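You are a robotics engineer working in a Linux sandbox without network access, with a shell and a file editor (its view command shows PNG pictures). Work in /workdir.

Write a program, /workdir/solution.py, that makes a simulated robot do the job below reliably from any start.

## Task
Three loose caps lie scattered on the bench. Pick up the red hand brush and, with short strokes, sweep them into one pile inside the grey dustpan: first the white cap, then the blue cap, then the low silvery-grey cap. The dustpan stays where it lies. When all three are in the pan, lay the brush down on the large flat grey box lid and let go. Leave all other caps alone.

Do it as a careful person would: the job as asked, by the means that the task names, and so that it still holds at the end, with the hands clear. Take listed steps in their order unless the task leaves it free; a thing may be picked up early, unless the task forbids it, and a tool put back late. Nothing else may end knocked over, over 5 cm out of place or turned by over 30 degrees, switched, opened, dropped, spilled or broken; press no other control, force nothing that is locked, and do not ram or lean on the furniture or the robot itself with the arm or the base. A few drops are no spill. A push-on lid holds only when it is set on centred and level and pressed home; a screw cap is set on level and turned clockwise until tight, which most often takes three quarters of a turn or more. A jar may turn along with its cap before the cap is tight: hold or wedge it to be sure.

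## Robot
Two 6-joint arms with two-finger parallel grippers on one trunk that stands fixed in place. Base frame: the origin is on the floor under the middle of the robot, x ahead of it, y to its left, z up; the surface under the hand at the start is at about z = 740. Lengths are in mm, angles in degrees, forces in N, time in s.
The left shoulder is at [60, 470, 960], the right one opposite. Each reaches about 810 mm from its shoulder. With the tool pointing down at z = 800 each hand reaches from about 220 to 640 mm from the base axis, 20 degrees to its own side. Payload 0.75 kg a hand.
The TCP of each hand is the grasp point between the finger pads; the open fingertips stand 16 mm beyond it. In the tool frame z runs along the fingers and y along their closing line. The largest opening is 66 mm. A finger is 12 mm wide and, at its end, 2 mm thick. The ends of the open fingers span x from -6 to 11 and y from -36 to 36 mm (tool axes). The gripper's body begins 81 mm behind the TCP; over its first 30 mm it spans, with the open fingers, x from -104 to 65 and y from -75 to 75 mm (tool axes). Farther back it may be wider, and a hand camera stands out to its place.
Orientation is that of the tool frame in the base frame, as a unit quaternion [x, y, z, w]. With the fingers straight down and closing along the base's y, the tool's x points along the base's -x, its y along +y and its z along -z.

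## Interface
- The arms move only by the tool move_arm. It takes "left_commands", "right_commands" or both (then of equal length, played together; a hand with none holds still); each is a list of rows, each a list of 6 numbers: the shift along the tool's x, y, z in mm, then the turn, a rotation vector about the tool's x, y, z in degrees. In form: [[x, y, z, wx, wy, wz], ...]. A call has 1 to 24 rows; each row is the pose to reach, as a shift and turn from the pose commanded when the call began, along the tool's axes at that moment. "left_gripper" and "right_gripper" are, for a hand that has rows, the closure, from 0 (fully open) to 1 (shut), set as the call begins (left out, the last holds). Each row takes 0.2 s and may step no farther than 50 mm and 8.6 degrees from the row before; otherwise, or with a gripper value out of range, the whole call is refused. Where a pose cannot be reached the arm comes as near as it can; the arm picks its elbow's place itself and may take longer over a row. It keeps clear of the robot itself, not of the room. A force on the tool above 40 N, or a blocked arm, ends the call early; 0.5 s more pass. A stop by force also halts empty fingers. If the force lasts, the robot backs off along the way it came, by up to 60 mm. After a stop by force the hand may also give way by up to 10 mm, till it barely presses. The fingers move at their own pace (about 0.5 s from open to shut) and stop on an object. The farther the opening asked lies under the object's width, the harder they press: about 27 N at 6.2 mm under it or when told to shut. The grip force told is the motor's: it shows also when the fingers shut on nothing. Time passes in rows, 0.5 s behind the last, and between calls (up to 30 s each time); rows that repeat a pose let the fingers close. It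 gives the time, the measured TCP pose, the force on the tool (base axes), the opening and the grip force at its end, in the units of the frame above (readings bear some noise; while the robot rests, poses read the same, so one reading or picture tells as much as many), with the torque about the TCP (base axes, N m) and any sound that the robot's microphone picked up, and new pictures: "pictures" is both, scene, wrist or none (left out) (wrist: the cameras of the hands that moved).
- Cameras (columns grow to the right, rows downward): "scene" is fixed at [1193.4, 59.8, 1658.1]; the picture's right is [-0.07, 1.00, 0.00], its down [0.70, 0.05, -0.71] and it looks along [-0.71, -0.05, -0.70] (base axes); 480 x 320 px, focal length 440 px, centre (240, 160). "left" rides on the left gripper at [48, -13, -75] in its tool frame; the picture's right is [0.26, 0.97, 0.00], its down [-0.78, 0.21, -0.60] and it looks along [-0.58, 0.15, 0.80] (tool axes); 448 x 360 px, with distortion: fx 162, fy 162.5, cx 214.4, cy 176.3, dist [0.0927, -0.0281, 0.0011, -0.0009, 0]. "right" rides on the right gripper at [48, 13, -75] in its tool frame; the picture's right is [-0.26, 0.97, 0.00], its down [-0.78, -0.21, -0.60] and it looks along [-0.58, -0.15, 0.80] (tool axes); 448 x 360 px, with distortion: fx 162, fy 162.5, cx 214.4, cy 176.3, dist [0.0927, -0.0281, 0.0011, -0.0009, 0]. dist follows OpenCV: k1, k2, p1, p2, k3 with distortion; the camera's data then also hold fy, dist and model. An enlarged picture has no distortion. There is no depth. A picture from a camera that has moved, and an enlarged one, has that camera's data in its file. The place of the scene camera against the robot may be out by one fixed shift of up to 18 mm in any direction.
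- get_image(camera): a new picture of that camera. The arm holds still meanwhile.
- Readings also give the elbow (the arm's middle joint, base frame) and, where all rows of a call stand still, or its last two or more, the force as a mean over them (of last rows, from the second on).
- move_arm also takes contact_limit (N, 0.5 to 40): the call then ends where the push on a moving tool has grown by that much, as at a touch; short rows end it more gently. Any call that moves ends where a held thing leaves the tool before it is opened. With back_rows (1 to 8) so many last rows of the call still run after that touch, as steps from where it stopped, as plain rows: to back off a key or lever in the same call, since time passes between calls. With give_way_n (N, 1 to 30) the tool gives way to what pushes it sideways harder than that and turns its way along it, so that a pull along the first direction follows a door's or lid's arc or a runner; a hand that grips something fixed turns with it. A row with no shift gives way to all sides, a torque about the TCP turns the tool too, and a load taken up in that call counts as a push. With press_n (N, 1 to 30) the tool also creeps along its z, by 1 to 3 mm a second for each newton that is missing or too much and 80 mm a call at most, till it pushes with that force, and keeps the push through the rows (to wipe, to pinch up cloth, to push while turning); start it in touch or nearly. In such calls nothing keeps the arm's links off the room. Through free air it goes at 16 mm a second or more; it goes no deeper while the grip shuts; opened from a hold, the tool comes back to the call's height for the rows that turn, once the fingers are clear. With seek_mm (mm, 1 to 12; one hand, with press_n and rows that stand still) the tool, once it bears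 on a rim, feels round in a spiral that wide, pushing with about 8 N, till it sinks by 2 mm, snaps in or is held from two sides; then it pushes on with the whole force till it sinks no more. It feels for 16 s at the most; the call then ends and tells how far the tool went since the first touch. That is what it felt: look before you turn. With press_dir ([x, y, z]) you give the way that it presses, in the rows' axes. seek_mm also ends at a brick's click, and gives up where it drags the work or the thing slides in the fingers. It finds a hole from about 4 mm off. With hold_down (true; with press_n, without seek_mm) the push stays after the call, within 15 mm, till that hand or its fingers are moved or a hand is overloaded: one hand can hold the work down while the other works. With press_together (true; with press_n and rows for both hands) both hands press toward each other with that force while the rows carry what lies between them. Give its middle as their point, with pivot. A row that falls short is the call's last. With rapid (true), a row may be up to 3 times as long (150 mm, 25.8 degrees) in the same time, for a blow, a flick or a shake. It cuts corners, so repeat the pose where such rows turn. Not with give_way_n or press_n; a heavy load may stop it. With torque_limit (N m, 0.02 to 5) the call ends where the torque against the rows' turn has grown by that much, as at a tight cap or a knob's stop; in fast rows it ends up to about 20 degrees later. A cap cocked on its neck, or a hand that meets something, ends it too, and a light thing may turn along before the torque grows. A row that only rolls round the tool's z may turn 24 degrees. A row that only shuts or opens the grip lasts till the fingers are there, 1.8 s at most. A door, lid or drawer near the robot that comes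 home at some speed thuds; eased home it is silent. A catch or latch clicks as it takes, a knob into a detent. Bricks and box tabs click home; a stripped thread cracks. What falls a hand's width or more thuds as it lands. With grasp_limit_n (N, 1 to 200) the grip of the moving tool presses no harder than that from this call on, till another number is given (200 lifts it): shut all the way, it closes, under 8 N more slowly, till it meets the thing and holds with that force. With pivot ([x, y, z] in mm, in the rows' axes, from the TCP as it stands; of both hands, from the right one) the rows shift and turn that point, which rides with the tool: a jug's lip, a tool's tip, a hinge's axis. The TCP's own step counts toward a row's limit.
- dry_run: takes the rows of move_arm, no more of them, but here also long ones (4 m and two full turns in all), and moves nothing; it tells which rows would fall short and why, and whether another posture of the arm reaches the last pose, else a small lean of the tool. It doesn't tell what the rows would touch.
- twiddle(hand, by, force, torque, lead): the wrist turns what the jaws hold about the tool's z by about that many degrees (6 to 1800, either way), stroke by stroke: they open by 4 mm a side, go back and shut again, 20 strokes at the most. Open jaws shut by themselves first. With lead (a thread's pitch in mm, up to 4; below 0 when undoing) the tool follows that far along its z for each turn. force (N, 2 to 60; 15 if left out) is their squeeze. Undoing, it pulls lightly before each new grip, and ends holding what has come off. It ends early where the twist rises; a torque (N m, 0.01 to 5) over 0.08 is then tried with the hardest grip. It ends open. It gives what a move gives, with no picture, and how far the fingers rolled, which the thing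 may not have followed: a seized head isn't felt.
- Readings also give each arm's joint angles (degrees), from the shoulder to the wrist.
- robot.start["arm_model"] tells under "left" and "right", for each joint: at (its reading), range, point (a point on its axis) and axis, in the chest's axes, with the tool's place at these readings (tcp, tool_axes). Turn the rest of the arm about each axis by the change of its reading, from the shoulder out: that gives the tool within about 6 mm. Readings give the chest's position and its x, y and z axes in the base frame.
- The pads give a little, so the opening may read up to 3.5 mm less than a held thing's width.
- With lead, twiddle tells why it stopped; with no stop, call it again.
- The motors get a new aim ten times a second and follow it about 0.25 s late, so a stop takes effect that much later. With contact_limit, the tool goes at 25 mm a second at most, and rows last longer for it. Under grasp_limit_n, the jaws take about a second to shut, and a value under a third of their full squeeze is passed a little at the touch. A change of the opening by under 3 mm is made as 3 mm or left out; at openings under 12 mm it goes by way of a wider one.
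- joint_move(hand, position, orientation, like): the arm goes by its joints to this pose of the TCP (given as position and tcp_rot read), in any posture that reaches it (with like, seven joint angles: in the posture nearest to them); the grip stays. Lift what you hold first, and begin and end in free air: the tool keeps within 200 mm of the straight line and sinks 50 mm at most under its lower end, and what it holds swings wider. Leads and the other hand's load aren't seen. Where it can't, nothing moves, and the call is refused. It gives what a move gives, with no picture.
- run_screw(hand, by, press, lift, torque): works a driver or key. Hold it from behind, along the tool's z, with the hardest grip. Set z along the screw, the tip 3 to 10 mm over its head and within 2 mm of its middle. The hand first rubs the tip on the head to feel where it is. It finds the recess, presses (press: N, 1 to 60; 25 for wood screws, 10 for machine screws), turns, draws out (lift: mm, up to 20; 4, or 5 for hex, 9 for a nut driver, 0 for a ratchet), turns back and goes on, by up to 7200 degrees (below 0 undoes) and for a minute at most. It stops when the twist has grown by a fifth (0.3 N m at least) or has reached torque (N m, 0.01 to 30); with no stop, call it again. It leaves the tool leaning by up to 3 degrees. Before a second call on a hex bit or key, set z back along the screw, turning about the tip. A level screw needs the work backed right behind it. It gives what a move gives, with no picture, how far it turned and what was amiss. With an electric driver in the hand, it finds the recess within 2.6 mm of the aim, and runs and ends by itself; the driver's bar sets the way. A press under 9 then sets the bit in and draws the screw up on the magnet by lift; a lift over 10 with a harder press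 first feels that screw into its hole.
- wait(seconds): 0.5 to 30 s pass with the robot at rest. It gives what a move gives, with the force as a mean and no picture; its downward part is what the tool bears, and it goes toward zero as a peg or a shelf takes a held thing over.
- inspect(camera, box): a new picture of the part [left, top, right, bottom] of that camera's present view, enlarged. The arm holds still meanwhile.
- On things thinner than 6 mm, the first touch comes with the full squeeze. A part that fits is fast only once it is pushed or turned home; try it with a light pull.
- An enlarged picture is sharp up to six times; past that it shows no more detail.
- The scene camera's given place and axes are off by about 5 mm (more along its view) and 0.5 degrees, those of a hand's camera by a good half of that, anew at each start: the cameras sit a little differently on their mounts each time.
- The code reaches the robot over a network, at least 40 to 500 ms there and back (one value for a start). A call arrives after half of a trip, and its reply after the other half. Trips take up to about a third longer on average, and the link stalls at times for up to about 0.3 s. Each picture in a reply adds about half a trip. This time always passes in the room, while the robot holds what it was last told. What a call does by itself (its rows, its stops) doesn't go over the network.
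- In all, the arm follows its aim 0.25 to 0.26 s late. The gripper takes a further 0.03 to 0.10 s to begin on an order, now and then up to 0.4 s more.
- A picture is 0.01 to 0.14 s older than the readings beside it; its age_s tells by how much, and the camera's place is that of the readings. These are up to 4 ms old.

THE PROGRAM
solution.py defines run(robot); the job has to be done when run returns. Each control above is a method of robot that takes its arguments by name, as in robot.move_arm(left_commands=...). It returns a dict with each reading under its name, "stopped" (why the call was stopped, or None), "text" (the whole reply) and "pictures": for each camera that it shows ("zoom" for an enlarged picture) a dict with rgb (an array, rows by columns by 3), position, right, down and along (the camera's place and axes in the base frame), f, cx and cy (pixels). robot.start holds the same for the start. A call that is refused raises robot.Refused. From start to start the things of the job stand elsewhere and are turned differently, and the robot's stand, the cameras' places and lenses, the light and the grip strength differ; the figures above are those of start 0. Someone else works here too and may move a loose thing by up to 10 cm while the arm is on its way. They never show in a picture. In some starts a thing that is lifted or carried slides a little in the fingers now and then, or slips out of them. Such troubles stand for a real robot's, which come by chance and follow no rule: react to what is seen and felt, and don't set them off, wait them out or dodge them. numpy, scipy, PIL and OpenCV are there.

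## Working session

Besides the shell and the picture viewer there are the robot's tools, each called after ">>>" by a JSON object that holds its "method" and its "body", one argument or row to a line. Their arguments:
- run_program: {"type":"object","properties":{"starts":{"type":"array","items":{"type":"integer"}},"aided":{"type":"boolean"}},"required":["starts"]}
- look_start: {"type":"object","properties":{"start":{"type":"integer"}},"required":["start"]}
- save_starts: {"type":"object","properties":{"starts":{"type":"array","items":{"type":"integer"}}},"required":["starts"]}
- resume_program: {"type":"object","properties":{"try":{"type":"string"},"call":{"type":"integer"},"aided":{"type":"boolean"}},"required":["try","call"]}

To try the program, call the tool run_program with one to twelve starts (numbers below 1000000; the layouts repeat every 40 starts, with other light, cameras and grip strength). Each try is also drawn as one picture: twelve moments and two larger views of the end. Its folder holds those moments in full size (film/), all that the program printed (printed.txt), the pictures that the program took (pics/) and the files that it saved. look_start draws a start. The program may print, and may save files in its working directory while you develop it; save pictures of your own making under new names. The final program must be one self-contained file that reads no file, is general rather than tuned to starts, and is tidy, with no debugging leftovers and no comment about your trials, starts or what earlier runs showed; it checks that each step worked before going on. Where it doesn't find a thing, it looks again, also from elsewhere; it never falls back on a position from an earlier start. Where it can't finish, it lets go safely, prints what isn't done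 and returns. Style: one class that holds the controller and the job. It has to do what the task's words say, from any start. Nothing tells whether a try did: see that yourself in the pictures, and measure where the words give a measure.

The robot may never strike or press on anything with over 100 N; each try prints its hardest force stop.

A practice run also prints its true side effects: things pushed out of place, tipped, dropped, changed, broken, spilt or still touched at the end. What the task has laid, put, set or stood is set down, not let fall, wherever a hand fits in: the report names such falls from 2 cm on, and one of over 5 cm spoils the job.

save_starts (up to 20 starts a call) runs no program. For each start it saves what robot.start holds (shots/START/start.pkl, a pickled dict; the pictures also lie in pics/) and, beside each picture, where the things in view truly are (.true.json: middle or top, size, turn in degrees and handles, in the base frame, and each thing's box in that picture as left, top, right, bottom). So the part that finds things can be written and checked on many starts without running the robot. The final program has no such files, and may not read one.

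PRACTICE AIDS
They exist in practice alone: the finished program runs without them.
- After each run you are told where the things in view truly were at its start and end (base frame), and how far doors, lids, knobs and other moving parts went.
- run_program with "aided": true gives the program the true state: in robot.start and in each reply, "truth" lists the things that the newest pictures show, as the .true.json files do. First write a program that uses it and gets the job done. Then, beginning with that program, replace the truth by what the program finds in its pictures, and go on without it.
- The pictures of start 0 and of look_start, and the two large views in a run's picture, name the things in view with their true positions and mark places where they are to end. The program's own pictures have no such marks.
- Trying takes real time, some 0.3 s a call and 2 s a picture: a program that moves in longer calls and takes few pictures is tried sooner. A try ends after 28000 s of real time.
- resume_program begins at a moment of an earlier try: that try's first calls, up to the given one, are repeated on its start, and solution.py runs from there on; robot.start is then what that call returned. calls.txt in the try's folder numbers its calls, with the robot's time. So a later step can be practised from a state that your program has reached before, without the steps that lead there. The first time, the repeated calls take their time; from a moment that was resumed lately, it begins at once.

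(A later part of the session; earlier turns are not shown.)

```bash
cd /workdir; ls runs | tail -20; cat src/a_head.py
```

```text
058_start280
058_start286
058_start289
058_start291
058_start293
058_start294
059_start157
059_start280
059_start289
059_start294
060_start157
060_start280
060_start289
060_start294
061_start117
061_start157
061_start286
061_start289
061_start293
061_start294
"""Sweep three caps into a dustpan with a hand brush, then lay the brush on the box lid.

The hand cameras keep a map of the bench in a Kalman filter, which also learns by how much the
joints differ from their readings. The left hand sweeps: after every stroke it looks at the cap
and plans the rest of the way anew. The right hand fetches the brush and lays it on the lid.

Lengths are in mm, angles in radians, poses are 4 x 4 matrices in the base frame. The brush's
frame has its origin on the bristle tips under its middle and x toward its head. The pan's frame
has its origin in the middle of the lip's edge and x into the pan.
"""
from itertools import permutations, product
from types import SimpleNamespace as Record

import cv2
import numpy as np
from scipy.spatial.transform import Rotation

DEG = np.pi / 180
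ALL_ROUND = np.arange(0, 360, 4) * DEG

# The arms.
SIDE = {"left": 1.0, "right": -1.0}
UPPER_ARM, UPPER_BEND, FOREARM, HAND = np.hypot(59.55, 300), np.arctan2(59.55, 300), 300.0, 199.7
REACH, EASY_REACH, LEAST_RADIUS = 596.0, 520.0, 215.0  # of the wrist, from the shoulder
JOINT_LOW = np.array([-170, -100, 8, -100, 12, -162]) * DEG
JOINT_HIGH = np.array([170, 66, 170, 100, 122, 162]) * DEG
JOINT_STOPS = np.array([[-174, -103, 3, -174, -104, -174], [174, 69, 177, 174, 125, 174]]) * DEG
FRICTION = np.array([0.17, 0.58, 0.5, 0.2, 0.22, 0.24]) * DEG  # dead band of each joint
FRICTION_BY_LOAD = np.array([0, 0.075, 0, 0.05, 0.1, 0]) * DEG  # its growth for each N m
SAG = np.array([0, 0.165, 0.09, 0.6, 0.4, 0]) * DEG  # give that the readings show, for each N m
FLEX = np.array([0, -0.03, 0.05, 0.1, 0.7, 0]) * DEG  # give that they don't show
STALL_LOAD, MOST_LOAD = 12.35, 11.9  # N m: under which a shoulder can't rise, and the most it is made to lift
ELBOW_REACH = 576.0  # up to here elbow and wrist can lift the brush without the shoulder
PLATFORM_X, PLATFORM_TOP = 175.0, 833.0  # front and top of the robot's own platform

# The things.
BENCH, BENCH_DEPTH = 740.0, 715.0
CAPS = {"white": 26.0, "blue": 26.0, "grey": 17.0}  # heights, in the order of sweeping
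CAP_RADIUS = 29.0
PAN_DEPTH, PAN_HALF, PAN_LIP, PAN_LENGTH = 219.0, 122.5, 46.0, 343.0
LID_HALF, LID_HEIGHT = np.array([159.0, 119.0]), 18.0
HANDLE_HEIGHT, HANDLE_RADIUS, TUFT_TIP = 63.0, 11.0, 136.0
BRUSH_WEIGHT, BRUSH_MIDDLE = 2.8, (30, 0, 50)  # N, and where it acts
# The ways in which the brush can rest (on its bristles, either side, its back): height, pitch, roll.
RESTS = [(0, 0, 0), (18, 0, 90 * DEG), (18, 0, -90 * DEG), (69, 3.4 * DEG, np.pi)]

# The work.
TRANSIT = 848.0  # the lowest point of a travelling hand or brush stays above this
GRIP_ALONG, GRIP_HEIGHT, GRIP_TILT = -42.0, 61.0, 40 * DEG  # the handle's end then rests under the camera
WIDTH = {"left": 21.5, "right": 35.0}  # of the brush where each hand takes it
EASY_SWEEP = 730.0  # from the shoulder; the right hand pushes a cap toward the left till it is this near
HOVER = 2.0  # of the bristles over the bench
SOFT_GRIP = 10.0  # N: in such a grip the brush swings by its weight
HEAD_ARM = 142 - GRIP_ALONG  # from the fingers to the end of the head
MOST_SLIDE = 10.0  # once the brush has slid this far in the fingers, it is set down and taken anew
DIPPED = 128.0  # the place along the brush of a cap that its tip dips into
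RUN_UP, LONGEST = 20.0, 120.0  # of a stroke
LIP_GAP, FLICK_FROM, FLICK_TO = 15.0, -50.0, 16.0  # measured from where the cap meets the lip
OVER_LIP = -22.0  # a cap whose middle is deeper than this has mounted the lip
# Ways to hold the brush to a cap: quarter turns from its heading to the stroke, place along it, pitch, roll.
# In the last ones its tip dips into the cap and drags it, for places with no room beside the cap.
HOLDS = np.array([(side, along, pitch * DEG, roll * DEG) for side in (1, -1) for roll in (0, 14, -14, 28, -28)
                  for along, pitch in ((25, 3), (60, 3), (92, 3), (116, 3), (116, 14), (120, 25))]
                 + [(side, along, 5.5 * DEG, 0) for side in (1, -1) for along in (60, 92)]
                 + [(side / 3, DIPPED, pitch * DEG, 0) for side in range(-5, 7) for pitch in (18, 28)])
DRAGS = HOLDS[:, 1] == DIPPED
CELL, LEVELS = 2.5, np.array([0, 18, 26, 34, 42, 50, 58, 66])  # of the map of free room
CORNER, CELLS = np.array([-200.0, -1000.0]), (600, 840)

# The filter's state: six numbers for each entry.
SLOT = {name: slice(6 * i, 6 * i + 6) for i, name in enumerate(
    ["left", "right", "left camera", "right camera", "wobble", "bench", "pan", "lid", "brush", *CAPS])}
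JOINT_SPREAD = np.array([1.0, 0.45, 0.45, 2.3, 1.4, 2.0]) * DEG
MOUNT_SPREAD = np.array([2.2, 2.2, 3.5, 0.25 * DEG, 0.25 * DEG, 0.25 * DEG])
WOBBLE_SPREAD = np.array([0.15, 0.08, 0.08, 0.25, 0.2, 0.1]) * DEG


def rot_x(a):
    c, s = np.cos(a), np.sin(a)
    return np.array([[1, 0, 0], [0, c, -s], [0, s, c]])


def rot_y(a):
    c, s = np.cos(a), np.sin(a)
    return np.array([[c, 0, s], [0, 1, 0], [-s, 0, c]])


def rot_z(a):
    c, s = np.cos(a), np.sin(a)
    return np.array([[c, -s, 0], [s, c, 0], [0, 0, 1]])


def frame(position, axes=np.eye(3)):
    pose = np.eye(4)
    pose[:3, :3], pose[:3, 3] = axes, position
    return pose


def place(state):
    """The pose for x, y, z, yaw, pitch, roll."""
    return frame(state[:3], rot_z(state[3]) @ rot_y(state[4]) @ rot_x(state[5]))


def tool(position, heading, tilt, roll=0.0):
    """A tool pose with the fingers pointing down, and forward along the heading by tilt."""
    return frame(position, rot_z(heading) @ rot_x(roll) @ rot_y(np.pi - tilt))


def shifted(pose, by):
    return frame(pose[:3, 3] + by, pose[:3, :3])


def raised(pose, by):
    return shifted(pose, [0, 0, by])


def tipped(pose, angle):
    return pose @ frame([0, 0, 0], rot_y(angle))


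def apply(pose, points):
    return np.asarray(points, float) @ pose[:3, :3].T + pose[:3, 3]


def local(pose, points):
    return (np.asarray(points, float) - pose[:3, 3]) @ pose[:3, :3]


def way(angle):
    return np.array([np.cos(angle), np.sin(angle), 0.0])


def wrap(angle):
    return (angle + np.pi) % (2 * np.pi) - np.pi


def norm(vectors):
    return np.linalg.norm(vectors, axis=-1)


def turn_between(a, b):
    return Rotation.from_matrix(a[:3, :3].T @ b[:3, :3]).as_rotvec()


def grid(low, high, step, z):
    x, y = np.meshgrid(np.arange(low[0], high[0], step), np.arange(low[1], high[1], step), indexing="ij")
    return np.stack([x, y, np.full_like(x, z)], -1).astype(float)


def shoulder(hand):
    return np.array([60, 470 * SIDE[hand], 960])


def from_shoulder(hand, points):
    return norm((points - shoulder(hand))[..., :2])


def wrist(hand, pose):
    """The place of the wrist as seen from the shoulder."""
    return pose[:3, 3] - HAND * pose[:3, 2] - shoulder(hand)


def links(hand, q):
    """The axes of turret, forearm, wrist and tool, and the places of elbow and wrist."""
    mirror = -SIDE[hand]
    turret = rot_z(mirror * q[0])
    fore = turret @ rot_y(q[1] + q[2])
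    rolled = fore @ rot_z(mirror * q[3])
    elbow = turret @ rot_y(q[1] + UPPER_BEND)[:, 2] * UPPER_ARM
    return turret, fore, rolled, rolled @ rot_y(q[4]) @ rot_z(mirror * q[5]), elbow, elbow + FOREARM * fore[:, 2]


def forward(hand, q):
    *_, axes, _, centre = links(hand, q)
    return frame(shoulder(hand) + centre + HAND * axes[:, 2], axes)


def inverse(hand, pose):
    """The joint angles for a pose; beyond reach, those of the stretched arm."""
    mirror, w = -SIDE[hand], wrist(hand, pose)
    azimuth = np.arctan2(w[1], w[0])
    cosine = np.clip((w @ w - UPPER_ARM ** 2 - FOREARM ** 2) / (2 * UPPER_ARM * FOREARM), -1, 1)
    bend = np.arccos(cosine)
    lean = np.arctan2(norm(w[:2]), w[2]) - np.arctan2(FOREARM * np.sin(bend), UPPER_ARM + FOREARM * cosine)
    rest = (rot_z(azimuth) @ rot_y(lean + bend)).T @ pose[:3, :3]
    return np.array([mirror * azimuth, lean - UPPER_BEND, bend + UPPER_BEND,
                     mirror * np.arctan2(rest[1, 2], rest[0, 2]), np.arccos(np.clip(rest[2, 2], -1, 1)),
                     mirror * np.arctan2(rest[2, 1], -rest[2, 0])])


def gravity(hand, q):
    """The torque of the arm's weight about each joint, in N m."""
    turret, fore, rolled, axes, elbow, centre = links(hand, q)
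    masses = np.array([0.8, 0.8, 0.9])
    places = np.array([0.6 * elbow, elbow + 150 * fore[:, 2], centre + axes @ [-15, 0, 85]])
    joints = [(turret[:, 2], 0, 0), (turret[:, 1], 0, 0), (turret[:, 1], elbow, 1),
              (-SIDE[hand] * fore[:, 2], elbow, 2), (rolled[:, 1], centre, 2), (-SIDE[hand] * axes[:, 2], centre, 2)]
    levers = [(axis, masses[first:] @ (places[first:] - pivot)) for axis, pivot, first in joints]
    return 9.81e-3 * np.array([axis[1] * lever[0] - axis[0] * lever[1] for axis, lever in levers])


def shoulder_load(hand, pose, grip, x=0.0, y=0.0):
    """The torque, in N m, with which the shoulder bears arm and brush when the pose is shifted by x and y."""
    wx, wy, wz = wrist(hand, pose).tolist()
    radius = np.maximum(np.hypot(x + wx, y + wy), 1)
    elbow = UPPER_ARM * np.cos(np.arccos(np.minimum(np.hypot(radius, wz) / 605.8, 1)) + np.arctan2(wz, radius))
    weight, moment = 12.75, 8.83 * pose[:3, :3] @ [-15, 0, 85]
    if grip is not None:
        weight, moment = weight + BRUSH_WEIGHT, moment + BRUSH_WEIGHT * pose[:3, :3] @ (local(grip, BRUSH_MIDDLE) + [0, 0, HAND])
    return (8.63 * elbow + weight * radius + (float(moment[0]) * (x + wx) + float(moment[1]) * (y + wy)) / radius) / 1000


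def platform_gap(point):
    """How far a point 55 mm behind the fingers is from where the robot's platform stops the hand."""
    return point[0] - PLATFORM_X - np.sqrt(np.maximum(0, 68 ** 2 - np.maximum(0, point[2] - PLATFORM_TOP) ** 2))


def reachable(hand, pose, grip=None, load=MOST_LOAD):
    """Whether the hand can go to a pose and back, with the brush if a grip is given."""
    w, q, corners = wrist(hand, pose), inverse(hand, pose), apply(pose, [(-104, 60, -81), (-104, -60, -81)])
    return bool(norm(w) <= REACH and norm(w[:2]) >= LEAST_RADIUS and (q > JOINT_LOW).all() and (q < JOINT_HIGH).all()
                and platform_gap(pose[:3, 3] - 55 * pose[:3, 2]) > 0 and shoulder_load(hand, pose, grip) < load
                and ((corners[:, 0] > PLATFORM_X + 20) | (corners[:, 2] > PLATFORM_TOP + 12)).all())


def with_wrist(hand, pose, reach, z):
    """The pose, shifted so that the wrist is this far from the shoulder and this high above it."""
    w = wrist(hand, pose)
    return shifted(pose, [*(w[:2] * (np.sqrt(max(reach ** 2 - z ** 2, 1e4)) / norm(w[:2]) - 1)), z - w[2]])


def lifted(hand, pose, by):
    """The pose, raised; by a stretched arm on an arc about the shoulder, the elbow opening a little."""
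    w = wrist(hand, pose)
    reach = min(norm(w + [0, 0, by]), 570) if norm(w) < EASY_REACH else min(norm(w) + by / 30, REACH + 5)
    return with_wrist(hand, pose, reach, w[2] + by)


def unloading(hand, start):
    """Poses by which elbow and wrist lift the brush and turn it aside, so that a stalled shoulder can rise."""
    q, w = inverse(hand, start), wrist(hand, start)
    path = [shifted(start, links(hand, [*q[:2], bend, *q[3:]])[-1] - w)
            for bend in np.linspace(q[2], min(q[2], UPPER_BEND + 32 * DEG), 5)[1:]]
    centre, axes = shoulder(hand) + wrist(hand, path[-1]), start[:3, :3]
    pitch = max(0, 75 - path[-1][2, 3] + start[2, 3]) / 2.5 * DEG
    aside = wrap(np.arctan2(-axes[0, 1], axes[1, 1]) - np.arctan2(w[1], w[0]))
    turns = [axes @ rot_y(-part) for part in np.linspace(0, pitch, 5)[1:]]
    turns += [rot_z(part) @ turns[-1] for part in np.linspace(0, np.copysign(80 * DEG, aside) - aside, 11)[1:]]
    return path + [frame(centre + HAND * turn[:, 2], turn) for turn in turns]


def draw_in(hand, start, goal):
    """Poses by which a stretched arm first raises its shoulder and only then bends its elbow.

    If it did both at once, the joints' friction would read as a force great enough to stop it.
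    """
    last, path = inverse(hand, goal), [start]
    while inverse(hand, path[-1])[1] > last[1] - 0.5 * DEG and len(path) < 13:
        path.append(lifted(hand, start, 32 * len(path)))
    corner = inverse(hand, path[-1])
    count = int(np.ceil(norm(path[-1][:3, 3] - goal[:3, 3]) / 38))
    return path[1:] + [forward(hand, q) for q in np.linspace(corner, last, count + 1)[1:]]


def straight(start, end, mm, degrees, least=1):
    """Poses along the straight line, without its start, in steps of at most mm and degrees."""
    shift, turn = end[:3, 3] - start[:3, 3], turn_between(start, end)
    count = int(np.ceil(max(1, least, norm(shift) / mm, norm(turn) / DEG / degrees)))
    return [frame(start[:3, 3] + t * shift, start[:3, :3] @ Rotation.from_rotvec(t * turn).as_matrix())
            for t in np.arange(1, count + 1) / count]


def swing(hand, start, end):
    """Poses along an arc round the shoulder, on which the hand never turns through its stop."""
    def split(pose):
        w = wrist(hand, pose)
        azimuth, heading = np.arctan2(w[1], w[0]), np.arctan2(-pose[0, 1], pose[1, 1])
        return np.array([norm(w[:2]), azimuth, w[2], wrap(heading - azimuth)]), rot_z(-heading) @ pose[:3, :3]

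    def at(t):
        radius, azimuth, z, heading = a + t * (b - a)
        axes = rot_z(azimuth + heading) @ lean_a @ Rotation.from_rotvec(t * turn).as_matrix()
        return frame(shoulder(hand) + radius * way(azimuth) + [0, 0, z] + HAND * axes[:, 2], axes)

    (a, lean_a), (b, lean_b) = split(start), split(end)
    turn = turn_between(lean_a, lean_b)
    coarse = [at(t) for t in np.linspace(0, 1, 7)]
    pace = max(max(norm(q[:3, 3] - p[:3, 3]) / 42, norm(turn_between(p, q)) / DEG / 7.3)
               for p, q in zip(coarse, coarse[1:]))
    count = max(1, int(np.ceil(6 * pace)))
    return [at(t) for t in np.arange(1, count + 1) / count]


# The tool's pose in the brush's frame as each hand sweeps: the left holds the handle, the right the head.
GRIP = {"left": tool([GRIP_ALONG, 0, GRIP_HEIGHT], 0, GRIP_TILT), "right": tool([20, 0, 54], 0, 28 * DEG)}
# Grips on the head by which the right hand can carry the brush, the plainest first.
HEAD_GRIPS = [tool([along, 0, 54], turn * DEG, tilt * DEG, roll * DEG) for tilt, along, roll, turn in
              sorted(product((0, 15, -15, 30, -30), (30, 48, 12), (0, 10, -10), (0, 180)),
                     key=lambda o: abs(o[0] - 5) / 15 + abs(o[1] - 30) / 12 + abs(o[2]) / 4 + o[3] / 900)]


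def pinch(along, z, facing, tilt, roll=0.0):
    """The tool's pose when its fingertips hold the handle here; facing -1 puts the camera on the head's side."""
    axes = rot_x(roll) @ tool([0, 0, 0], np.pi * (facing < 0), facing * tilt)[:3, :3]
    return frame([along, 0, z] - 7 * axes[:, 2], axes)


def rolling(along, side, facing, tilt):
    """Tool poses, over the footprint of a brush on this side, that roll it onto its back.

    The hand takes the square handle over its corners, so that it leans first one way, then the other.
    """
    return [shifted(pinch(along, 22, facing, tilt, side * (a - 135 * DEG)), [0, side * 17 * np.cos(a), 0])
            for a in np.linspace(94, 176, 15) * DEG]


def eased(hand, grip):
    """The grip as the fingers shut or open: the left hand tips forward, to keep its camera off the handle."""
    return tipped(grip, 7 * DEG * (hand == "left"))


def body_points(grip, opening):
    """Upright discs (x, y, lowest z, radius), in the brush's frame, that cover the brush and the hand."""
    brush = [(x, 0, z, r) for x in (-8, 20, 48, 75, 100, 124) for z, r in ((0, 16), (50, 19))]
    brush += [(x, 0, 52, 12) for x in (-45, -75, -105, -132)] + [(131, 0, 64, 15)]
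    hand = [(0, opening / 2 + 8, 16, 8), (58, 25, -72, 14), (30, 72, -81, 10)]
    return np.array(brush + [(*apply(grip, (x, side * y, z)), r) for x, y, z, r in hand for side in (1, -1)])


def brush_at_cap(direction, hold, height):
    """The brush's pose as it pushes a cap of this height that lies on the bench at x = y = 0."""
    side, along, pitch, roll = hold
    heading = direction - side * np.pi / 2
    behind, z = CAP_RADIUS + 12 + height * np.tan(max(0, -roll)), 12 * abs(np.sin(roll))
    if along == DIPPED:
        behind, z = 0, max(1, height - 5 - 37 * np.tan(pitch))
    tip = (TUFT_TIP - along) * way(heading) - behind * way(direction) + [0, 0, BENCH + z]
    return frame(tip, rot_z(heading) @ rot_x(side * roll) @ rot_y(pitch)) @ frame([-TUFT_TIP, 0, 0])


def cell_offsets(vectors):
    return np.rint(vectors[..., :2] / CELL).astype(int) @ [CELLS[1], 1]


def cells_at(points):
    return cell_offsets(np.clip(points[..., :2] - CORNER, 0, CELL * (np.array(CELLS) - 1)))


def level_at(z):
    """The index of the map of free room that holds for a point at this height, with a margin."""
    return np.maximum(np.searchsorted(LEVELS, z - BENCH - 5, "right") - 1, 0)


def crowding(room):
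    """The price of passing something this close."""
    return np.where(room < 2, np.inf, 2.5 * (np.maximum(0, 26 - room) / 18) ** 2)


def free_mask(hand, holding, shape, middle):
    """The part of a hand camera's picture that its own fingers and the brush don't hide."""
    if holding:
        corners = [(-240, -5), (5, -5), (-42, 95), (-42, 122), (-240, 130)]
    else:
        corners = [(-240, -5), (240, -5), (240, 212), (55, 143), (40, 160), (55, 260), (-85, 260), (-45, 140),
                   (-45, 113), (-240, 113)]
    polygon = np.array([(middle + SIDE[hand] * column, row) for column, row in corners], np.int32)
    mask = cv2.fillPoly(np.zeros(shape, np.uint8), [polygon], 1)
    mask[:2], mask[:, :2], mask[:, -2:] = 0, 0, 0
    return mask


def project(lens, camera, points):
    """The pixels of points; far outside the picture for those behind or beside the camera."""
    seen = local(camera, points)
    x, y = np.moveaxis(seen[..., :2] / np.maximum(seen[..., 2:], 1e-3), -1, 0)
    k1, k2, p1, p2, k3 = lens.dist
    r2 = np.minimum(x * x + y * y, 3.2)
    gain = 1 + r2 * (k1 + r2 * (k2 + r2 * k3))
    x, y = np.clip(x, -3, 3), np.clip(y, -3, 3)
    bent = [x * gain + 2 * p1 * x * y + p2 * (r2 + 2 * x * x), y * gain + p1 * (r2 + 2 * y * y) + 2 * p2 * x * y]
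    return np.stack(bent, -1) * lens.focal + lens.centre


def sample(image, pixels):
    """The picture's values at an array of pixels, rows by columns by 2."""
    return cv2.remap(image, pixels.astype(np.float32), None, cv2.INTER_LINEAR, borderMode=cv2.BORDER_REPLICATE)


def grazed(vertices, direction, eye):
    """The two vertices on the outline of a convex prism, each with its outward direction."""
    side = np.cross(direction, vertices.mean(0) - eye)
    side /= norm(side)
    bearing = ((vertices - eye) @ side) / ((vertices - eye) @ np.cross(side, direction))
    return (vertices[bearing.argmax()], side), (vertices[bearing.argmin()], -side)


def brush_edges(eye):
    angles = np.arange(0, 360, 20) * DEG
    round_ = HANDLE_RADIUS * np.column_stack([0 * angles, np.cos(angles), np.sin(angles)]) + [0, 0, HANDLE_HEIGHT]
    block = np.array(list(product([0], [-17.5, 17.5], [52, 64])))
    axis, edges, bare = np.array([1.0, 0, 0]), [], eye[2] > 52 - 0.8 * abs(eye[1])
    for section, first, last, count in ((round_, -125, -40, 10), (block, -15, 100, 12)):
        edges += [(p + first * axis, p + last * axis, out, count) for p, out in grazed(section, axis, eye)
                  if eye[2] > 20 or section is round_ or (p[1] * eye[1] > 1500 and out[2] > 0)]
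    butt = np.array([(-142, 0, HANDLE_HEIGHT), *(round_ - 132 * axis)])
    for end, sign in ((butt, -1), (block * [1, 0.7, 1] + 141 * axis, 1))[:1 + bare]:
        across = np.cross(axis, end.mean(0) - eye)
        across /= norm(across)
        p, out = max(grazed(end, across, eye), key=lambda found: sign * found[1][0])
        p = p - across * ((p - end.mean(0)) @ across)
        edges.append((p - 3 * across, p + 3 * across, out, 5))
    return edges


def pan_edges(eye):
    edges = [((0, -116, 0.5), (0, 116, 0.5), (1, 0, 0), 24), ((PAN_LIP, -108, 5), (PAN_LIP, 108, 5), (-1, 0, 0), 22)]
    if eye[0] < 170:
        edges.append(((216, -100, 3), (216, 100, 3), (1, 0, 0), 10))
    if eye[0] > 270:
        edges.append(((219, -112, 0), (219, 112, 0), (-1, 0, 0), 10))
    for side in (1, -1):
        edges.append(((4, 121 * side, 2), (30, 121 * side, 4), (0, -side, 0), 6))
        if eye[1] * side < 60:
            edges.append(((70, 120 * side, 3), (190, 120 * side, 3), (0, side, 0), 6))
        if eye[1] * side > 180:
            edges.append(((70, 122 * side, 0), (210, 122 * side, 0), (0, -side, 0), 6))
    return edges


def lid_edges(_eye):
    edges = []
    for axis, side in product((0, 1), (1, -1)):
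        out, along = side * np.eye(3)[axis], np.eye(3)[1 - axis] * (LID_HALF[1 - axis] - 20)
        middle = out * (LID_HALF[axis] - 1) + [0, 0, LID_HEIGHT - 1]
        edges.append((middle - along, middle + along, out, 14))
    return edges


def bench_edges(_eye):
    return [((15, 0, 0), (650, 0, 0), (0, 1, 0), 36), ((0, -15, 0), (0, -1000, 0), (-1, 0, 0), 44)]


# For an eye at a place in the thing's frame: its edges as start, end, way to the darker (for the
# brush: less red) side and number of samples. The bench's origin is its near left corner.
EDGES = {"brush": brush_edges, "pan": pan_edges, "lid": lid_edges, "bench": bench_edges}


def edge_samples(name, eye):
    """Points on a thing's edges, with the edge's direction and the way to its darker side at each."""
    edges = EDGES[name](eye)
    counts = [edge[3] for edge in edges]
    along = np.array([np.subtract(end, start) for start, end, _, _ in edges], float)
    return (np.concatenate([np.linspace(start, end, count) for start, end, _, count in edges]),
            np.repeat(along / norm(along)[:, None], counts, 0), np.repeat([edge[2] for edge in edges], counts, 0))


def ring_response(image, free, step):
    """How well the edges of a plan view agree with a cap's circle round each place, up to 1."""
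    image = cv2.GaussianBlur(image, (0, 0), 0.6)
    gx, gy = np.gradient(image, axis=0), np.gradient(image, axis=1)
    xx, yy, xy = (gx * gx).mean(-1), (gy * gy).mean(-1), (gx * gy).mean(-1)
    weight = free / (xx + yy + 0.012 ** 2)
    offsets = grid((-36, -36), (37, 37), step, 0)
    ring = np.exp(-0.5 * ((norm(offsets) - CAP_RADIUS + 0.5) / 2) ** 2)
    ring, twice = ring / ring.sum(), 2 * np.arctan2(offsets[..., 1], offsets[..., 0])
    return sum(cv2.filter2D((part * weight).astype(np.float32), -1, ring * wave, borderType=cv2.BORDER_CONSTANT)
               for part, wave in ((xx - yy, np.cos(twice)), (2 * xy, np.sin(twice))))


def peaks(score, least, apart, most):
    """The indices of the best local maxima above least."""
    found = np.argwhere((score >= cv2.dilate(score, np.ones((2 * apart + 1,) * 2))) & (score > least))
    return sorted(map(tuple, found), key=lambda index: -score[index])[:most]
```

```bash
cd /workdir; cat src/b_move.py
```

```text
class Sweeper:
    """The controller and the job. InterruptedError ends a step that went wrong, RuntimeError the job."""

    def __init__(self, robot):
        self.robot, self.reply = robot, robot.start
        self.state = np.zeros(6 * len(SLOT))
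        self.cov = np.zeros((len(self.state),) * 2)
        self.found, self.lens = set(), {}
        self.sent, self.bias = {}, {}  # the pose last commanded, and what each joint has fallen short of it
        for hand in SIDE:
            self.reset(hand, 0, JOINT_SPREAD)
            self.reset(hand + " camera", 0, MOUNT_SPREAD)
            self.rebase(hand)
        self.reset("wobble", 0, WOBBLE_SPREAD)
        self.holder, self.grip = None, None  # the hand with the brush, and its pose in the brush's frame
        self.seats = []  # how each picture showed the brush in the left hand
        self.pan_age, self.route, self.stroke = 0, None, None
        self.doubts, self.stuck = np.zeros(len(HOLDS)), set()  # each hold's added price; hands that found no stroke
        self.swept, self.laid = [], False

    # ---------------------------------------------------------------- moving

    def reading(self, hand):
        return frame(self.reply[hand + "_position"], Rotation.from_quat(self.reply[hand + "_tcp_rot"]).as_matrix())

    def opening(self, hand):
        return self.reply[hand + "_gripper_width"]

    def pose(self, hand):
        """Where the tool truly is."""
        q = inverse(hand, self.reading(hand))
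        return forward(hand, q + self.state[SLOT[hand]] + FLEX * gravity(hand, q))

    def rebase(self, hand):
        """At the start and after a stop, the command is the pose that holds the arm where it is."""
        q = inverse(hand, self.reading(hand))
        self.sent[hand], self.bias[hand] = forward(hand, q - 0.75 * SAG * gravity(hand, q)), np.zeros(6)

    def anchor(self, hand):
        """After a row that fell short the command is unknown; a small move by the joints gives a known one."""
        pose = raised(forward(hand, np.clip(inverse(hand, self.reading(hand)), JOINT_LOW, JOINT_HIGH)), 15)
        try:
            self.reply = self.robot.joint_move(hand=hand, position=pose[:3, 3].tolist(),
                                               orientation=Rotation.from_matrix(pose[:3, :3]).as_quat().tolist(),
                                               like=self.reply[hand + "_joint angles"])
        except self.robot.Refused:
            return
        if self.reply["stopped"]:
            self.rebase(hand)
        else:
            self.sent[hand] = pose

    def play(self, paths, pictures=False, **options):
        """Command these poses, one to a row."""
        count = max(map(len, paths.values()))
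        paths = {hand: path + path[-1:] * (count - len(path)) for hand, path in paths.items()}
        for first in range(0, count, 24):
            call = dict(options)
            for hand, path in paths.items():
                start, part = self.sent[hand], path[first:first + 24]
                call[hand + "_commands"] = [[*local(start, pose[:3, 3]).tolist(),
                                             *(turn_between(start, pose) / DEG).tolist()] for pose in part]
            if pictures and first + 24 >= count:
                call["pictures"] = "wrist"
            self.reply = self.robot.move_arm(**call)
            stopped, short = self.reply["stopped"], "out of reach" in self.reply["text"]
            for hand, path in paths.items():
                self.sent[hand] = path[first:first + 24][-1]
                if stopped or short:
                    self.rebase(hand)
                if short:
                    self.anchor(hand)
            if self.holder and self.opening(self.holder) < 8:
                self.note_fall()
                raise InterruptedError("the brush left the hand")
            if stopped or short:
                raise InterruptedError(stopped or "a pose was out of reach")

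    def move(self, paths, touching=False, **options):
        """Take the tools through these true poses, leading each joint by its sag and friction."""
        mm, degrees = (149, 25) if options.get("rapid") else (49, 8.5)
        rows, ends = {}, {}
        for hand, path in paths.items():
            q, bias = inverse(hand, self.reading(hand)), self.bias[hand]
            load = gravity(hand, q)
            band = FRICTION + FRICTION_BY_LOAD * abs(load)
            pull = np.clip((inverse(hand, self.sent[hand]) + SAG * load + bias - q) / band, -1, 1)
            rows[hand] = [self.sent[hand]]
            for pose in path:
                aim = np.clip(inverse(hand, pose), JOINT_LOW - 2 * DEG, JOINT_HIGH + 2 * DEG)
                load = gravity(hand, aim)
                aim -= self.state[SLOT[hand]] + FLEX * load
                pull = np.clip(pull + (aim - q) / (0.08 * DEG), -1, 1)
                if len(rows[hand]) == 1:
                    tensed = forward(hand, q - SAG * gravity(hand, q) - bias + 0.9 * pull * band)
                    rows[hand] += straight(rows[hand][-1], tensed, mm, degrees)
                led = np.clip(aim - SAG * load - bias + pull * (FRICTION + FRICTION_BY_LOAD * abs(load)), *JOINT_STOPS)
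                spare = STALL_LOAD - shoulder_load(hand, pose, self.grip if self.holder == hand else None)
                slowed = 1 if options.get("rapid") else (q[1] - aim[1]) / DEG / max(0.8, 2.6 * spare)
                rows[hand] += straight(rows[hand][-1], forward(hand, led), mm, degrees, slowed)
                q = aim
            ends[hand] = q, abs(pull) > 0.99
        self.play({hand: poses[1:] for hand, poses in rows.items()}, **options)
        for hand, (aim, sliding) in ends.items():
            miss = inverse(hand, self.reading(hand)) - aim
            if not touching and abs(miss).max() < 2.5 * DEG:
                self.bias[hand] = np.clip(self.bias[hand] + 0.5 * sliding * np.clip(miss, -0.01, 0.01), -0.02, 0.02)

    def relax(self, hand):
        """Take the strain out of the arm, so that it stays where it is when the fingers let go."""
        q = inverse(hand, self.reading(hand))
        self.play({hand: straight(self.sent[hand], forward(hand, q - SAG * gravity(hand, q)), 12, 3)})

    def set_grip(self, hand, opening, force=200):
        self.play({hand: [self.sent[hand]] * 3}, grasp_limit_n=force, **{hand + "_gripper": float(1 - opening / 66)})

    def aloft(self, hand, pose):
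        """The pose, raised so far that hand and brush pass over everything on the bench."""
        points = np.array([(0, 36, 16), (0, -36, 16), (65, 0, -70), (30, 75, -81), (30, -75, -81)], float)
        if self.holder == hand:
            points = np.vstack([points, local(self.grip, body_points(self.grip, 0)[:, :3])])
        return lifted(hand, pose, max(0, TRANSIT - apply(pose, points)[:, 2].min()))

    def descent(self, hand, pose):
        """Poses from high over a pose down to it, the last steps short."""
        top = self.aloft(hand, pose)[2, 3] - pose[2, 3]
        return [lifted(hand, pose, z) for z in (130, 100, 70, 44, 24, 10) if z < top] + [pose]

    def flight(self, hand, target):
        """Poses that lead straight up, and then over to high above the target."""
        start, end = self.pose(hand), self.aloft(hand, target)
        heavy = self.holder == hand and shoulder_load(hand, start, self.grip) > MOST_LOAD + 0.1
        first = unloading(hand, start) if heavy and norm(wrist(hand, start)) < ELBOW_REACH + 14 else []
        start = first[-1] if first else start
        top = self.aloft(hand, start)
        rise, near, far = top[2, 3] - start[2, 3], wrist(hand, end), wrist(hand, top)
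        if norm(wrist(hand, start)) > EASY_REACH and norm(near) < norm(far) + 3:
            top = with_wrist(hand, top, max(norm(near) - 3, EASY_REACH), max(near[2], far[2]))
            lift = draw_in(hand, start, top)
        elif rise > 15:
            lift = [lifted(hand, start, by) for by in np.linspace(0, rise, int(rise / 36) + 2)[1:]] + [top]
        else:
            lift = []
        return first + lift + [self.aloft(hand, pose) for pose in swing(hand, top, end)]

    def fly(self, hand, target, **options):
        """Fly to high above the target, once the other hand is out of the way."""
        self.rest("left" if hand == "right" else "right")
        self.move({hand: self.flight(hand, target)}, **options)

    def rest(self, hand):
        target = tool([330, 540 * SIDE[hand], 1100], 20 * DEG * SIDE[hand], 0)
        if norm(self.pose(hand)[:3, 3] - target[:3, 3]) > 60:
            self.move({hand: self.flight(hand, target)})
```

```bash
cd /workdir; cat src/e_plan.py
```

```text
    # ---------------------------------------------------------------- planning

    def terrain(self, without=()):
        """The heights of the things on the bench, cell by cell, and the room round them at each level."""
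        height = np.zeros(CELLS, np.uint8)

        def paint(image, pose, x0, x1, y0, y1, value):
            corners = apply(pose, [(x0, y0, 0), (x1, y0, 0), (x1, y1, 0), (x0, y1, 0)])[:, :2]
            cv2.fillConvexPoly(image, np.rint((corners - CORNER)[:, ::-1] / CELL * 16).astype(np.int32), value, shift=4)

        pan, caps = self.pose_of("pan"), np.zeros(CELLS, np.uint8)
        paint(height, self.pose_of("lid"), -LID_HALF[0], LID_HALF[0], -LID_HALF[1], LID_HALF[1], int(LID_HEIGHT))
        for depth, side in product(range(0, 170, 7), (1, -1)):
            paint(height, pan, depth, PAN_DEPTH, 119.5 * side, 121.5 * side, int(8 + 0.27 * depth))
        paint(height, pan, PAN_DEPTH - 3, PAN_DEPTH, -PAN_HALF, PAN_HALF, 51)
        paint(height, pan, PAN_DEPTH, PAN_LENGTH, -12, 12, 64)
        for name in CAPS.keys() - set(without):
            middle = np.rint((self.spot_of(name)[:2] - CORNER)[::-1] / CELL).astype(int).tolist()
            for image in [height] + [caps] * (name in self.swept):
                cv2.circle(image, middle, int(CAP_RADIUS / CELL), 26 if image is height else 1, -1)

        def room(blocked):
            return CELL * (np.minimum(cv2.distanceTransform(np.uint8(~blocked), cv2.DIST_L2, 5).ravel(), 400) - 0.5)

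        floor = np.zeros(CELLS, np.uint8)
        paint(floor, pan, 0, PAN_DEPTH, -PAN_HALF, PAN_HALF, 1)
        return Record(height=height.ravel(), room=np.array([room(height > level) for level in LEVELS]),
                      outside=room((height > 0) | (floor > 0)), inside=room((height > 0) & (caps == 0)))

    def edge_room(self, points):
        """How far points lie within the bench's edges."""
        at = local(self.pose_of("bench"), points)
        return np.minimum(np.minimum(at[..., 0], BENCH_DEPTH - at[..., 0]), -at[..., 1])

    def brush_room(self, land, spots, direction, height, hand="left"):
        """For each hold and each place of the cap: how much room the brush has; negative out of reach."""
        grip, cells = GRIP[hand], cells_at(spots)
        body = body_points(grip, WIDTH[hand])
        x, y = spots[:, :2].T.astype(np.float32)
        far = self.spot_of("bench")[0] + BENCH_DEPTH + 20
        rooms = []
        for hold in HOLDS:
            brush = brush_at_cap(direction, hold, height)
            points, pose = apply(brush, body[:, :3]), brush @ grip
            levels, high = level_at(points[:, 2]), points[:, 2] > BENCH + 25
            room = np.minimum(x + np.float32((points[:, 0] - body[:, 3])[high].min() - PLATFORM_X - 4),
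                              np.float32(far - points[:, 0].max()) - x)
            for level, offset, radius in zip(levels.tolist(), cell_offsets(points).tolist(), body[:, 3].tolist()):
                if level < len(LEVELS) - 1:
                    np.minimum(room, land.room[level].take(cells + offset, mode="clip") - radius, out=room)
            (wx, wy, wz), (zx, zy, zz) = wrist(hand, pose).tolist(), pose[:3, 2].tolist()
            radius = np.maximum(np.hypot(x + wx, y + wy), 1)
            ex, ey = (x + wx) / radius, (y + wy) / radius
            slant = np.minimum(np.hypot(radius, wz) / 604, 1)
            droop = np.arccos(slant) - np.arctan2(wz, radius)
            bend = -(ex * zx + ey * zy) * np.sin(droop) - zz * np.cos(droop)
            room = np.minimum(room, 2 * np.minimum(float(np.sqrt(REACH ** 2 - wz ** 2)) - radius,
                                                   x + float(platform_gap(pose[:3, 3] - 55 * pose[:3, 2]))))
            outward = ex * float(np.cos(direction)) + ey * float(np.sin(direction)) > -0.3
            by_elbow = outward * np.minimum(0.5 * (ELBOW_REACH + 4 - np.hypot(radius, wz)), 8)
            room = np.minimum(room, np.maximum(100 * (MOST_LOAD - shoulder_load(hand, pose, grip, x, y)), by_elbow))
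            hx, hy = brush[:2, 0].tolist()
            easy = (bend > 0.22) & (radius > LEAST_RADIUS + 5) & (ex * hx + ey * hy > -0.85)
            rooms.append(np.where(easy & (hand == "left" or hold[3] == 0), room, -1))
        return np.array(rooms)

    def cap_room(self, land, spots, turn):
        """How much room a cap has at these places when it moves at this angle to the way into the pan."""
        deep = local(self.pose_of("pan"), spots)[..., 0] > PAN_LIP + 20
        room = np.where(deep | (abs(turn) < 50 * DEG), land.inside[cells_at(spots)], land.outside[cells_at(spots)])
        room = np.minimum(room - CAP_RADIUS, self.edge_room(spots) - 8)
        for name in self.swept:
            room = np.where(norm(spots - self.spot_of(name)) < 2 * CAP_RADIUS - 14, -1, room)
        return room

    @staticmethod
    def price(brush_room, cap_room, start, end, turn):
        """The price of strokes from start to end (in the pan's frame), for each hold."""
        side, along, pitch, roll = HOLDS.T[..., None]
        length = norm(end - start)
        mouth = (abs(end[:, 1]) < PAN_HALF) & (end[:, 0] < PAN_DEPTH) & (abs(turn) < 50 * DEG)
        mounts = mouth & (start[:, 0] < OVER_LIP) & (end[:, 0] > -38)
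        mounting = np.where(end[:, 0] < -12, np.inf, 1 + (start[:, 0] < -55) + 6 * turn ** 2)
        awkward = 0.9 * roll ** 2 + 0.15 * (along < 50) + 0.35 * (along > 100) + 1.2 * (pitch - 3 * DEG)
        awkward += 0.7 * (pitch == 5.5 * DEG) + (along == DIPPED) * (4 + abs(side) * np.where(pitch < 20 * DEG, 3, 0.7))
        unfit = 14 * roll ** 2 + 1.5 * (along < 50) + 8 * (pitch - 3 * DEG) + 1e3 * (along == DIPPED)
        return (np.float32(awkward) + crowding(brush_room) + np.float32(unfit) * mounts
                + np.float32(1 + length / 200 + 0.4 * (length / 140) ** 2 + crowding(cap_room) + np.where(mounts, mounting, 0)))

    def pile_price(self, spots):
        """The price of leaving the next cap at these places: low where it adds well to the pile."""
        depth, side, _ = np.moveaxis(local(self.pose_of("pan"), spots), -1, 0)
        inside = (depth > PAN_LIP + CAP_RADIUS) & (depth < PAN_DEPTH - CAP_RADIUS) & (abs(side) < PAN_HALF - CAP_RADIUS)
        if not self.swept:
            return np.where(inside, (depth - 145) ** 2 / 350 + side ** 2 / 700, np.inf)
        apart = np.array([np.maximum(0, norm(spots - self.spot_of(name)) - 2 * CAP_RADIUS) for name in self.swept])
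        price = apart.min(0) ** 2 / 90 + apart.max(0) ** 2 / 300 + np.maximum(0, 90 - depth) ** 2 / 120
        if len(self.swept) == 1:
            price += np.maximum(0, 125 - depth) ** 2 / 900
        return np.where(inside, price, np.inf)

    def chart(self, name, land):
        """The price of the cheapest way to the pile from every place, on a 10 mm grid in the pan's frame."""
        pan = self.pose_of("pan")
        nodes = grid((-950, -950), (951, 951), 10, 0)
        world = apply(pan, nodes) * [1, 1, 0] + [0, 0, BENCH]
        used = (self.cap_room(land, world, 0) > 0) & (world[..., 1] > -300) & (norm(world - shoulder("left")) < 960)
        rows, columns = np.nonzero(used)
        number = np.full(used.shape, len(rows))
        number[used] = np.arange(len(rows))
        nodes, spots, costs, targets = nodes[used], world[used], [], []
        steps = [(a, b) for a, b in product(range(-4, 5), repeat=2) if sorted((abs(a), abs(b))) in
                 ([0, 1], [1, 4], [1, 2], [1, 1])]
        for a, b in steps:
            turn, step = np.arctan2(b, a), 10 * np.array([a, b, 0])
            direction = self.state[SLOT["pan"]][3] + turn
            brush = np.pad(self.brush_room(land, spots, direction, CAPS[name]), ((0, 0), (0, 1)))
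            cap = np.append(self.cap_room(land, spots, turn), 0)
            run = np.minimum(brush[:, :-1], self.brush_room(land, spots - RUN_UP * way(direction), direction, CAPS[name]))
            run[DRAGS], path = brush[DRAGS, :-1], np.inf
            for count in range(1, int((LONGEST + 5) / norm(step)) + 1):
                target = number[np.clip(rows + count * a, 0, 190), np.clip(columns + count * b, 0, 190)]
                run, path = np.minimum(run, brush[:, target]), np.minimum(path, cap[target])
                if count * norm(step) > 19:
                    costs.append(self.price(run, path, nodes, nodes + count * step, turn).min(0))
                    targets.append(target)
        costs, targets = np.array(costs), np.array(targets)
        values = np.full(used.shape, 1e3, np.float32)
        values[used] = np.minimum(self.pile_price(spots), 1e3)
        for _ in range(60):
            risky = values + 0.1 * np.minimum(cv2.dilate(values, np.ones((3, 3))) - values, 20)
            better = np.minimum(values[used], (costs + np.append(risky[used], np.inf)[targets]).min(0))
            if (values[used] - better).max() < 1e-3:
                break
            values[used] = better
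        return Record(name=name, values=risky, pan=pan, things=self.landmarks(name))

    def landmarks(self, name):
        others = [self.spot_of(other) for other in (*CAPS, "lid") if other != name]
        return np.vstack([others, apply(self.pose_of("pan"), [(0, 120, 0), (0, -120, 0), (PAN_LENGTH, 0, 0)])])

    def next_stroke(self, name):
        """The best next stroke for a cap, or None if none is of use."""
        hand, land, cap, pan = self.holder, self.terrain([name]), self.spot_of(name), self.pose_of("pan")
        if not self.route or self.route.name != name or norm(self.route.things - self.landmarks(name)).max() > 10:
            self.route = self.chart(name, land)
        lengths = np.arange(0, LONGEST + 1, 5)
        start, options = np.repeat(local(pan, cap)[None], len(lengths), 0), []
        for turn in np.arange(-23, 25) * 7.5 * DEG:
            direction = self.state[SLOT["pan"]][3] + turn
            ends = cap + lengths[:, None] * way(direction)
            gap = (-CAP_RADIUS - start[0, 0]) / max(np.cos(turn), 0.1)
            inward = abs(turn) < 50 * DEG and start[0, 0] < OVER_LIP
            flicks = inward and gap < LIP_GAP + 10 and abs(start[0, 1]) < PAN_HALF
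            run_ups = np.array([max(RUN_UP, -FLICK_FROM - gap) if flicks else RUN_UP, RUN_UP])
            spots = np.vstack([cap - run_ups[:, None] * way(direction), ends])
            room = self.brush_room(land, spots, direction, CAPS[name], hand)
            room[DRAGS, :2] = room[DRAGS, 2:3]
            run = np.minimum.accumulate(room[:, 1:], 1)[:, 1:]
            path = self.cap_room(land, ends, turn)
            path = np.minimum.accumulate(np.where((lengths < 20) & (path > path[0] - 0.5), np.maximum(path, 12), path))
            after = np.minimum(self.value_at(ends), self.pile_price(ends))
            if hand == "right":
                after = np.minimum(after, 200) + np.maximum(0, from_shoulder("left", ends) - EASY_SWEEP + 30) / 5
            price = self.price(run, path, start, local(pan, ends), turn) + after + 1.5 * flicks * (room[:, :1] < 8)
            price += self.doubts[:, None]
            price[:, lengths < 15] = np.inf
            for h, k in zip(*np.unravel_index(np.argsort(price, None)[:4], price.shape)):
                options.append(Record(price=price[h, k], direction=direction, hold=HOLDS[h], length=lengths[k], gap=gap,
                                      run_up=0 if DRAGS[h] else run_ups[int(room[h, 0] < 8)], start=cap, drags=DRAGS[h],
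                                      mounts=inward and gap < lengths[k] and self.in_pan(ends[k], OVER_LIP)))
        for stroke in sorted(options, key=lambda option: option.price):
            if stroke.price >= min(self.pile_price(cap) - 0.5, 500):
                break
            ends = [self.stroke_pose(name, stroke, at) for at in (-stroke.run_up, stroke.length)]
            if all(reachable(hand, tipped(pose, slack), self.grip, np.inf) for pose in ends for slack in (0, 3 * DEG)):
                return stroke
        return None

    def learn(self, stroke, cap):
        """Make the place that a stroke began at as dear as it proved to be, and doubt a hold that missed the cap."""
        nodes = apply(self.route.pan, grid((-950, -950), (951, 951), 10, 0))
        near = norm((nodes - stroke.start)[..., :2]) < 11
        if self.holder == "left":
            self.route.values[near] = np.maximum(self.route.values[near], stroke.price)
        missed = norm(cap - stroke.start) < min(0.4 * stroke.length, 12) and not stroke.mounts
        missed |= stroke.mounts and stroke.gap < LIP_GAP + 10 and not self.in_pan(cap, OVER_LIP)
        alike = (HOLDS[:, 2:] == stroke.hold[2:]).sum(1) + (HOLDS[:, 1] == stroke.hold[1])
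        self.doubts = self.doubts + alike ** 2 / 6 if missed else self.doubts / 2

    def value_at(self, spots):
        """The chart's price at these places; a dead end next door counts as dear, not as endless."""
        at = local(self.route.pan, spots)[:, 1::-1] / 10 + 95
        corners = np.floor(at).astype(int)[:, None] + np.array(list(product((0, 1), repeat=2)))
        values = self.route.values[corners[..., 1].clip(0, 190), corners[..., 0].clip(0, 190)]
        weights = np.prod(1 - abs(at[:, None] - corners), -1)
        return (np.minimum(values, values.min(1, keepdims=True) + 25) * weights).sum(1)

    def in_pan(self, spot, least):
        depth, side, _ = local(self.pose_of("pan"), spot)
        return bool(least < depth < PAN_DEPTH and abs(side) < PAN_HALF)

    def free_spot(self, grips, near, margin=20):
        """A pose in which the brush stands clear on the bench and can be held by each (hand, grip).

        Its bristles keep the margin from the bench's edges.
        """
        land, options = self.terrain(), []
        spots = grid((260, -260), (700, 560), 20, BENCH).reshape(-1, 3)
        body = np.vstack([body_points(grip, 66) for _, grip in grips])
        for heading in np.arange(0, 360, 15) * DEG:
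            points = spots[:, None] + body[:, :3] @ rot_z(heading).T
            levels = level_at(points[0, :, 2])
            room = np.where(levels == 0, land.outside[cells_at(points)], land.room[levels, cells_at(points)])
            room = (np.minimum(room, points[..., 0] - PLATFORM_X) - body[:, 3]).min(1)
            edge = self.edge_room(points[:, levels == 0]).min(1)
            room = np.minimum(room, edge - margin)
            price = 2 * crowding(room - 10) + np.maximum(0, 70 - room) / 30 + np.maximum(0, 100 - edge) / 25
            price += norm(spots - near[:3, 3]) / 250 + abs(wrap(heading - np.arctan2(near[1, 0], near[0, 0]))) / 2
            options += [(p, frame(spot, rot_z(heading))) for p, spot in zip(price, spots) if np.isfinite(p)]
        for _, pose in sorted(options, key=lambda option: option[0]):
            if all(reachable(hand, shifted(pose @ held, 12 * way(a * DEG)), grip) for hand, grip in grips
                   for held in (grip, eased(hand, grip)) for a in range(0, 360, 90)):
                return pose
        return None
```

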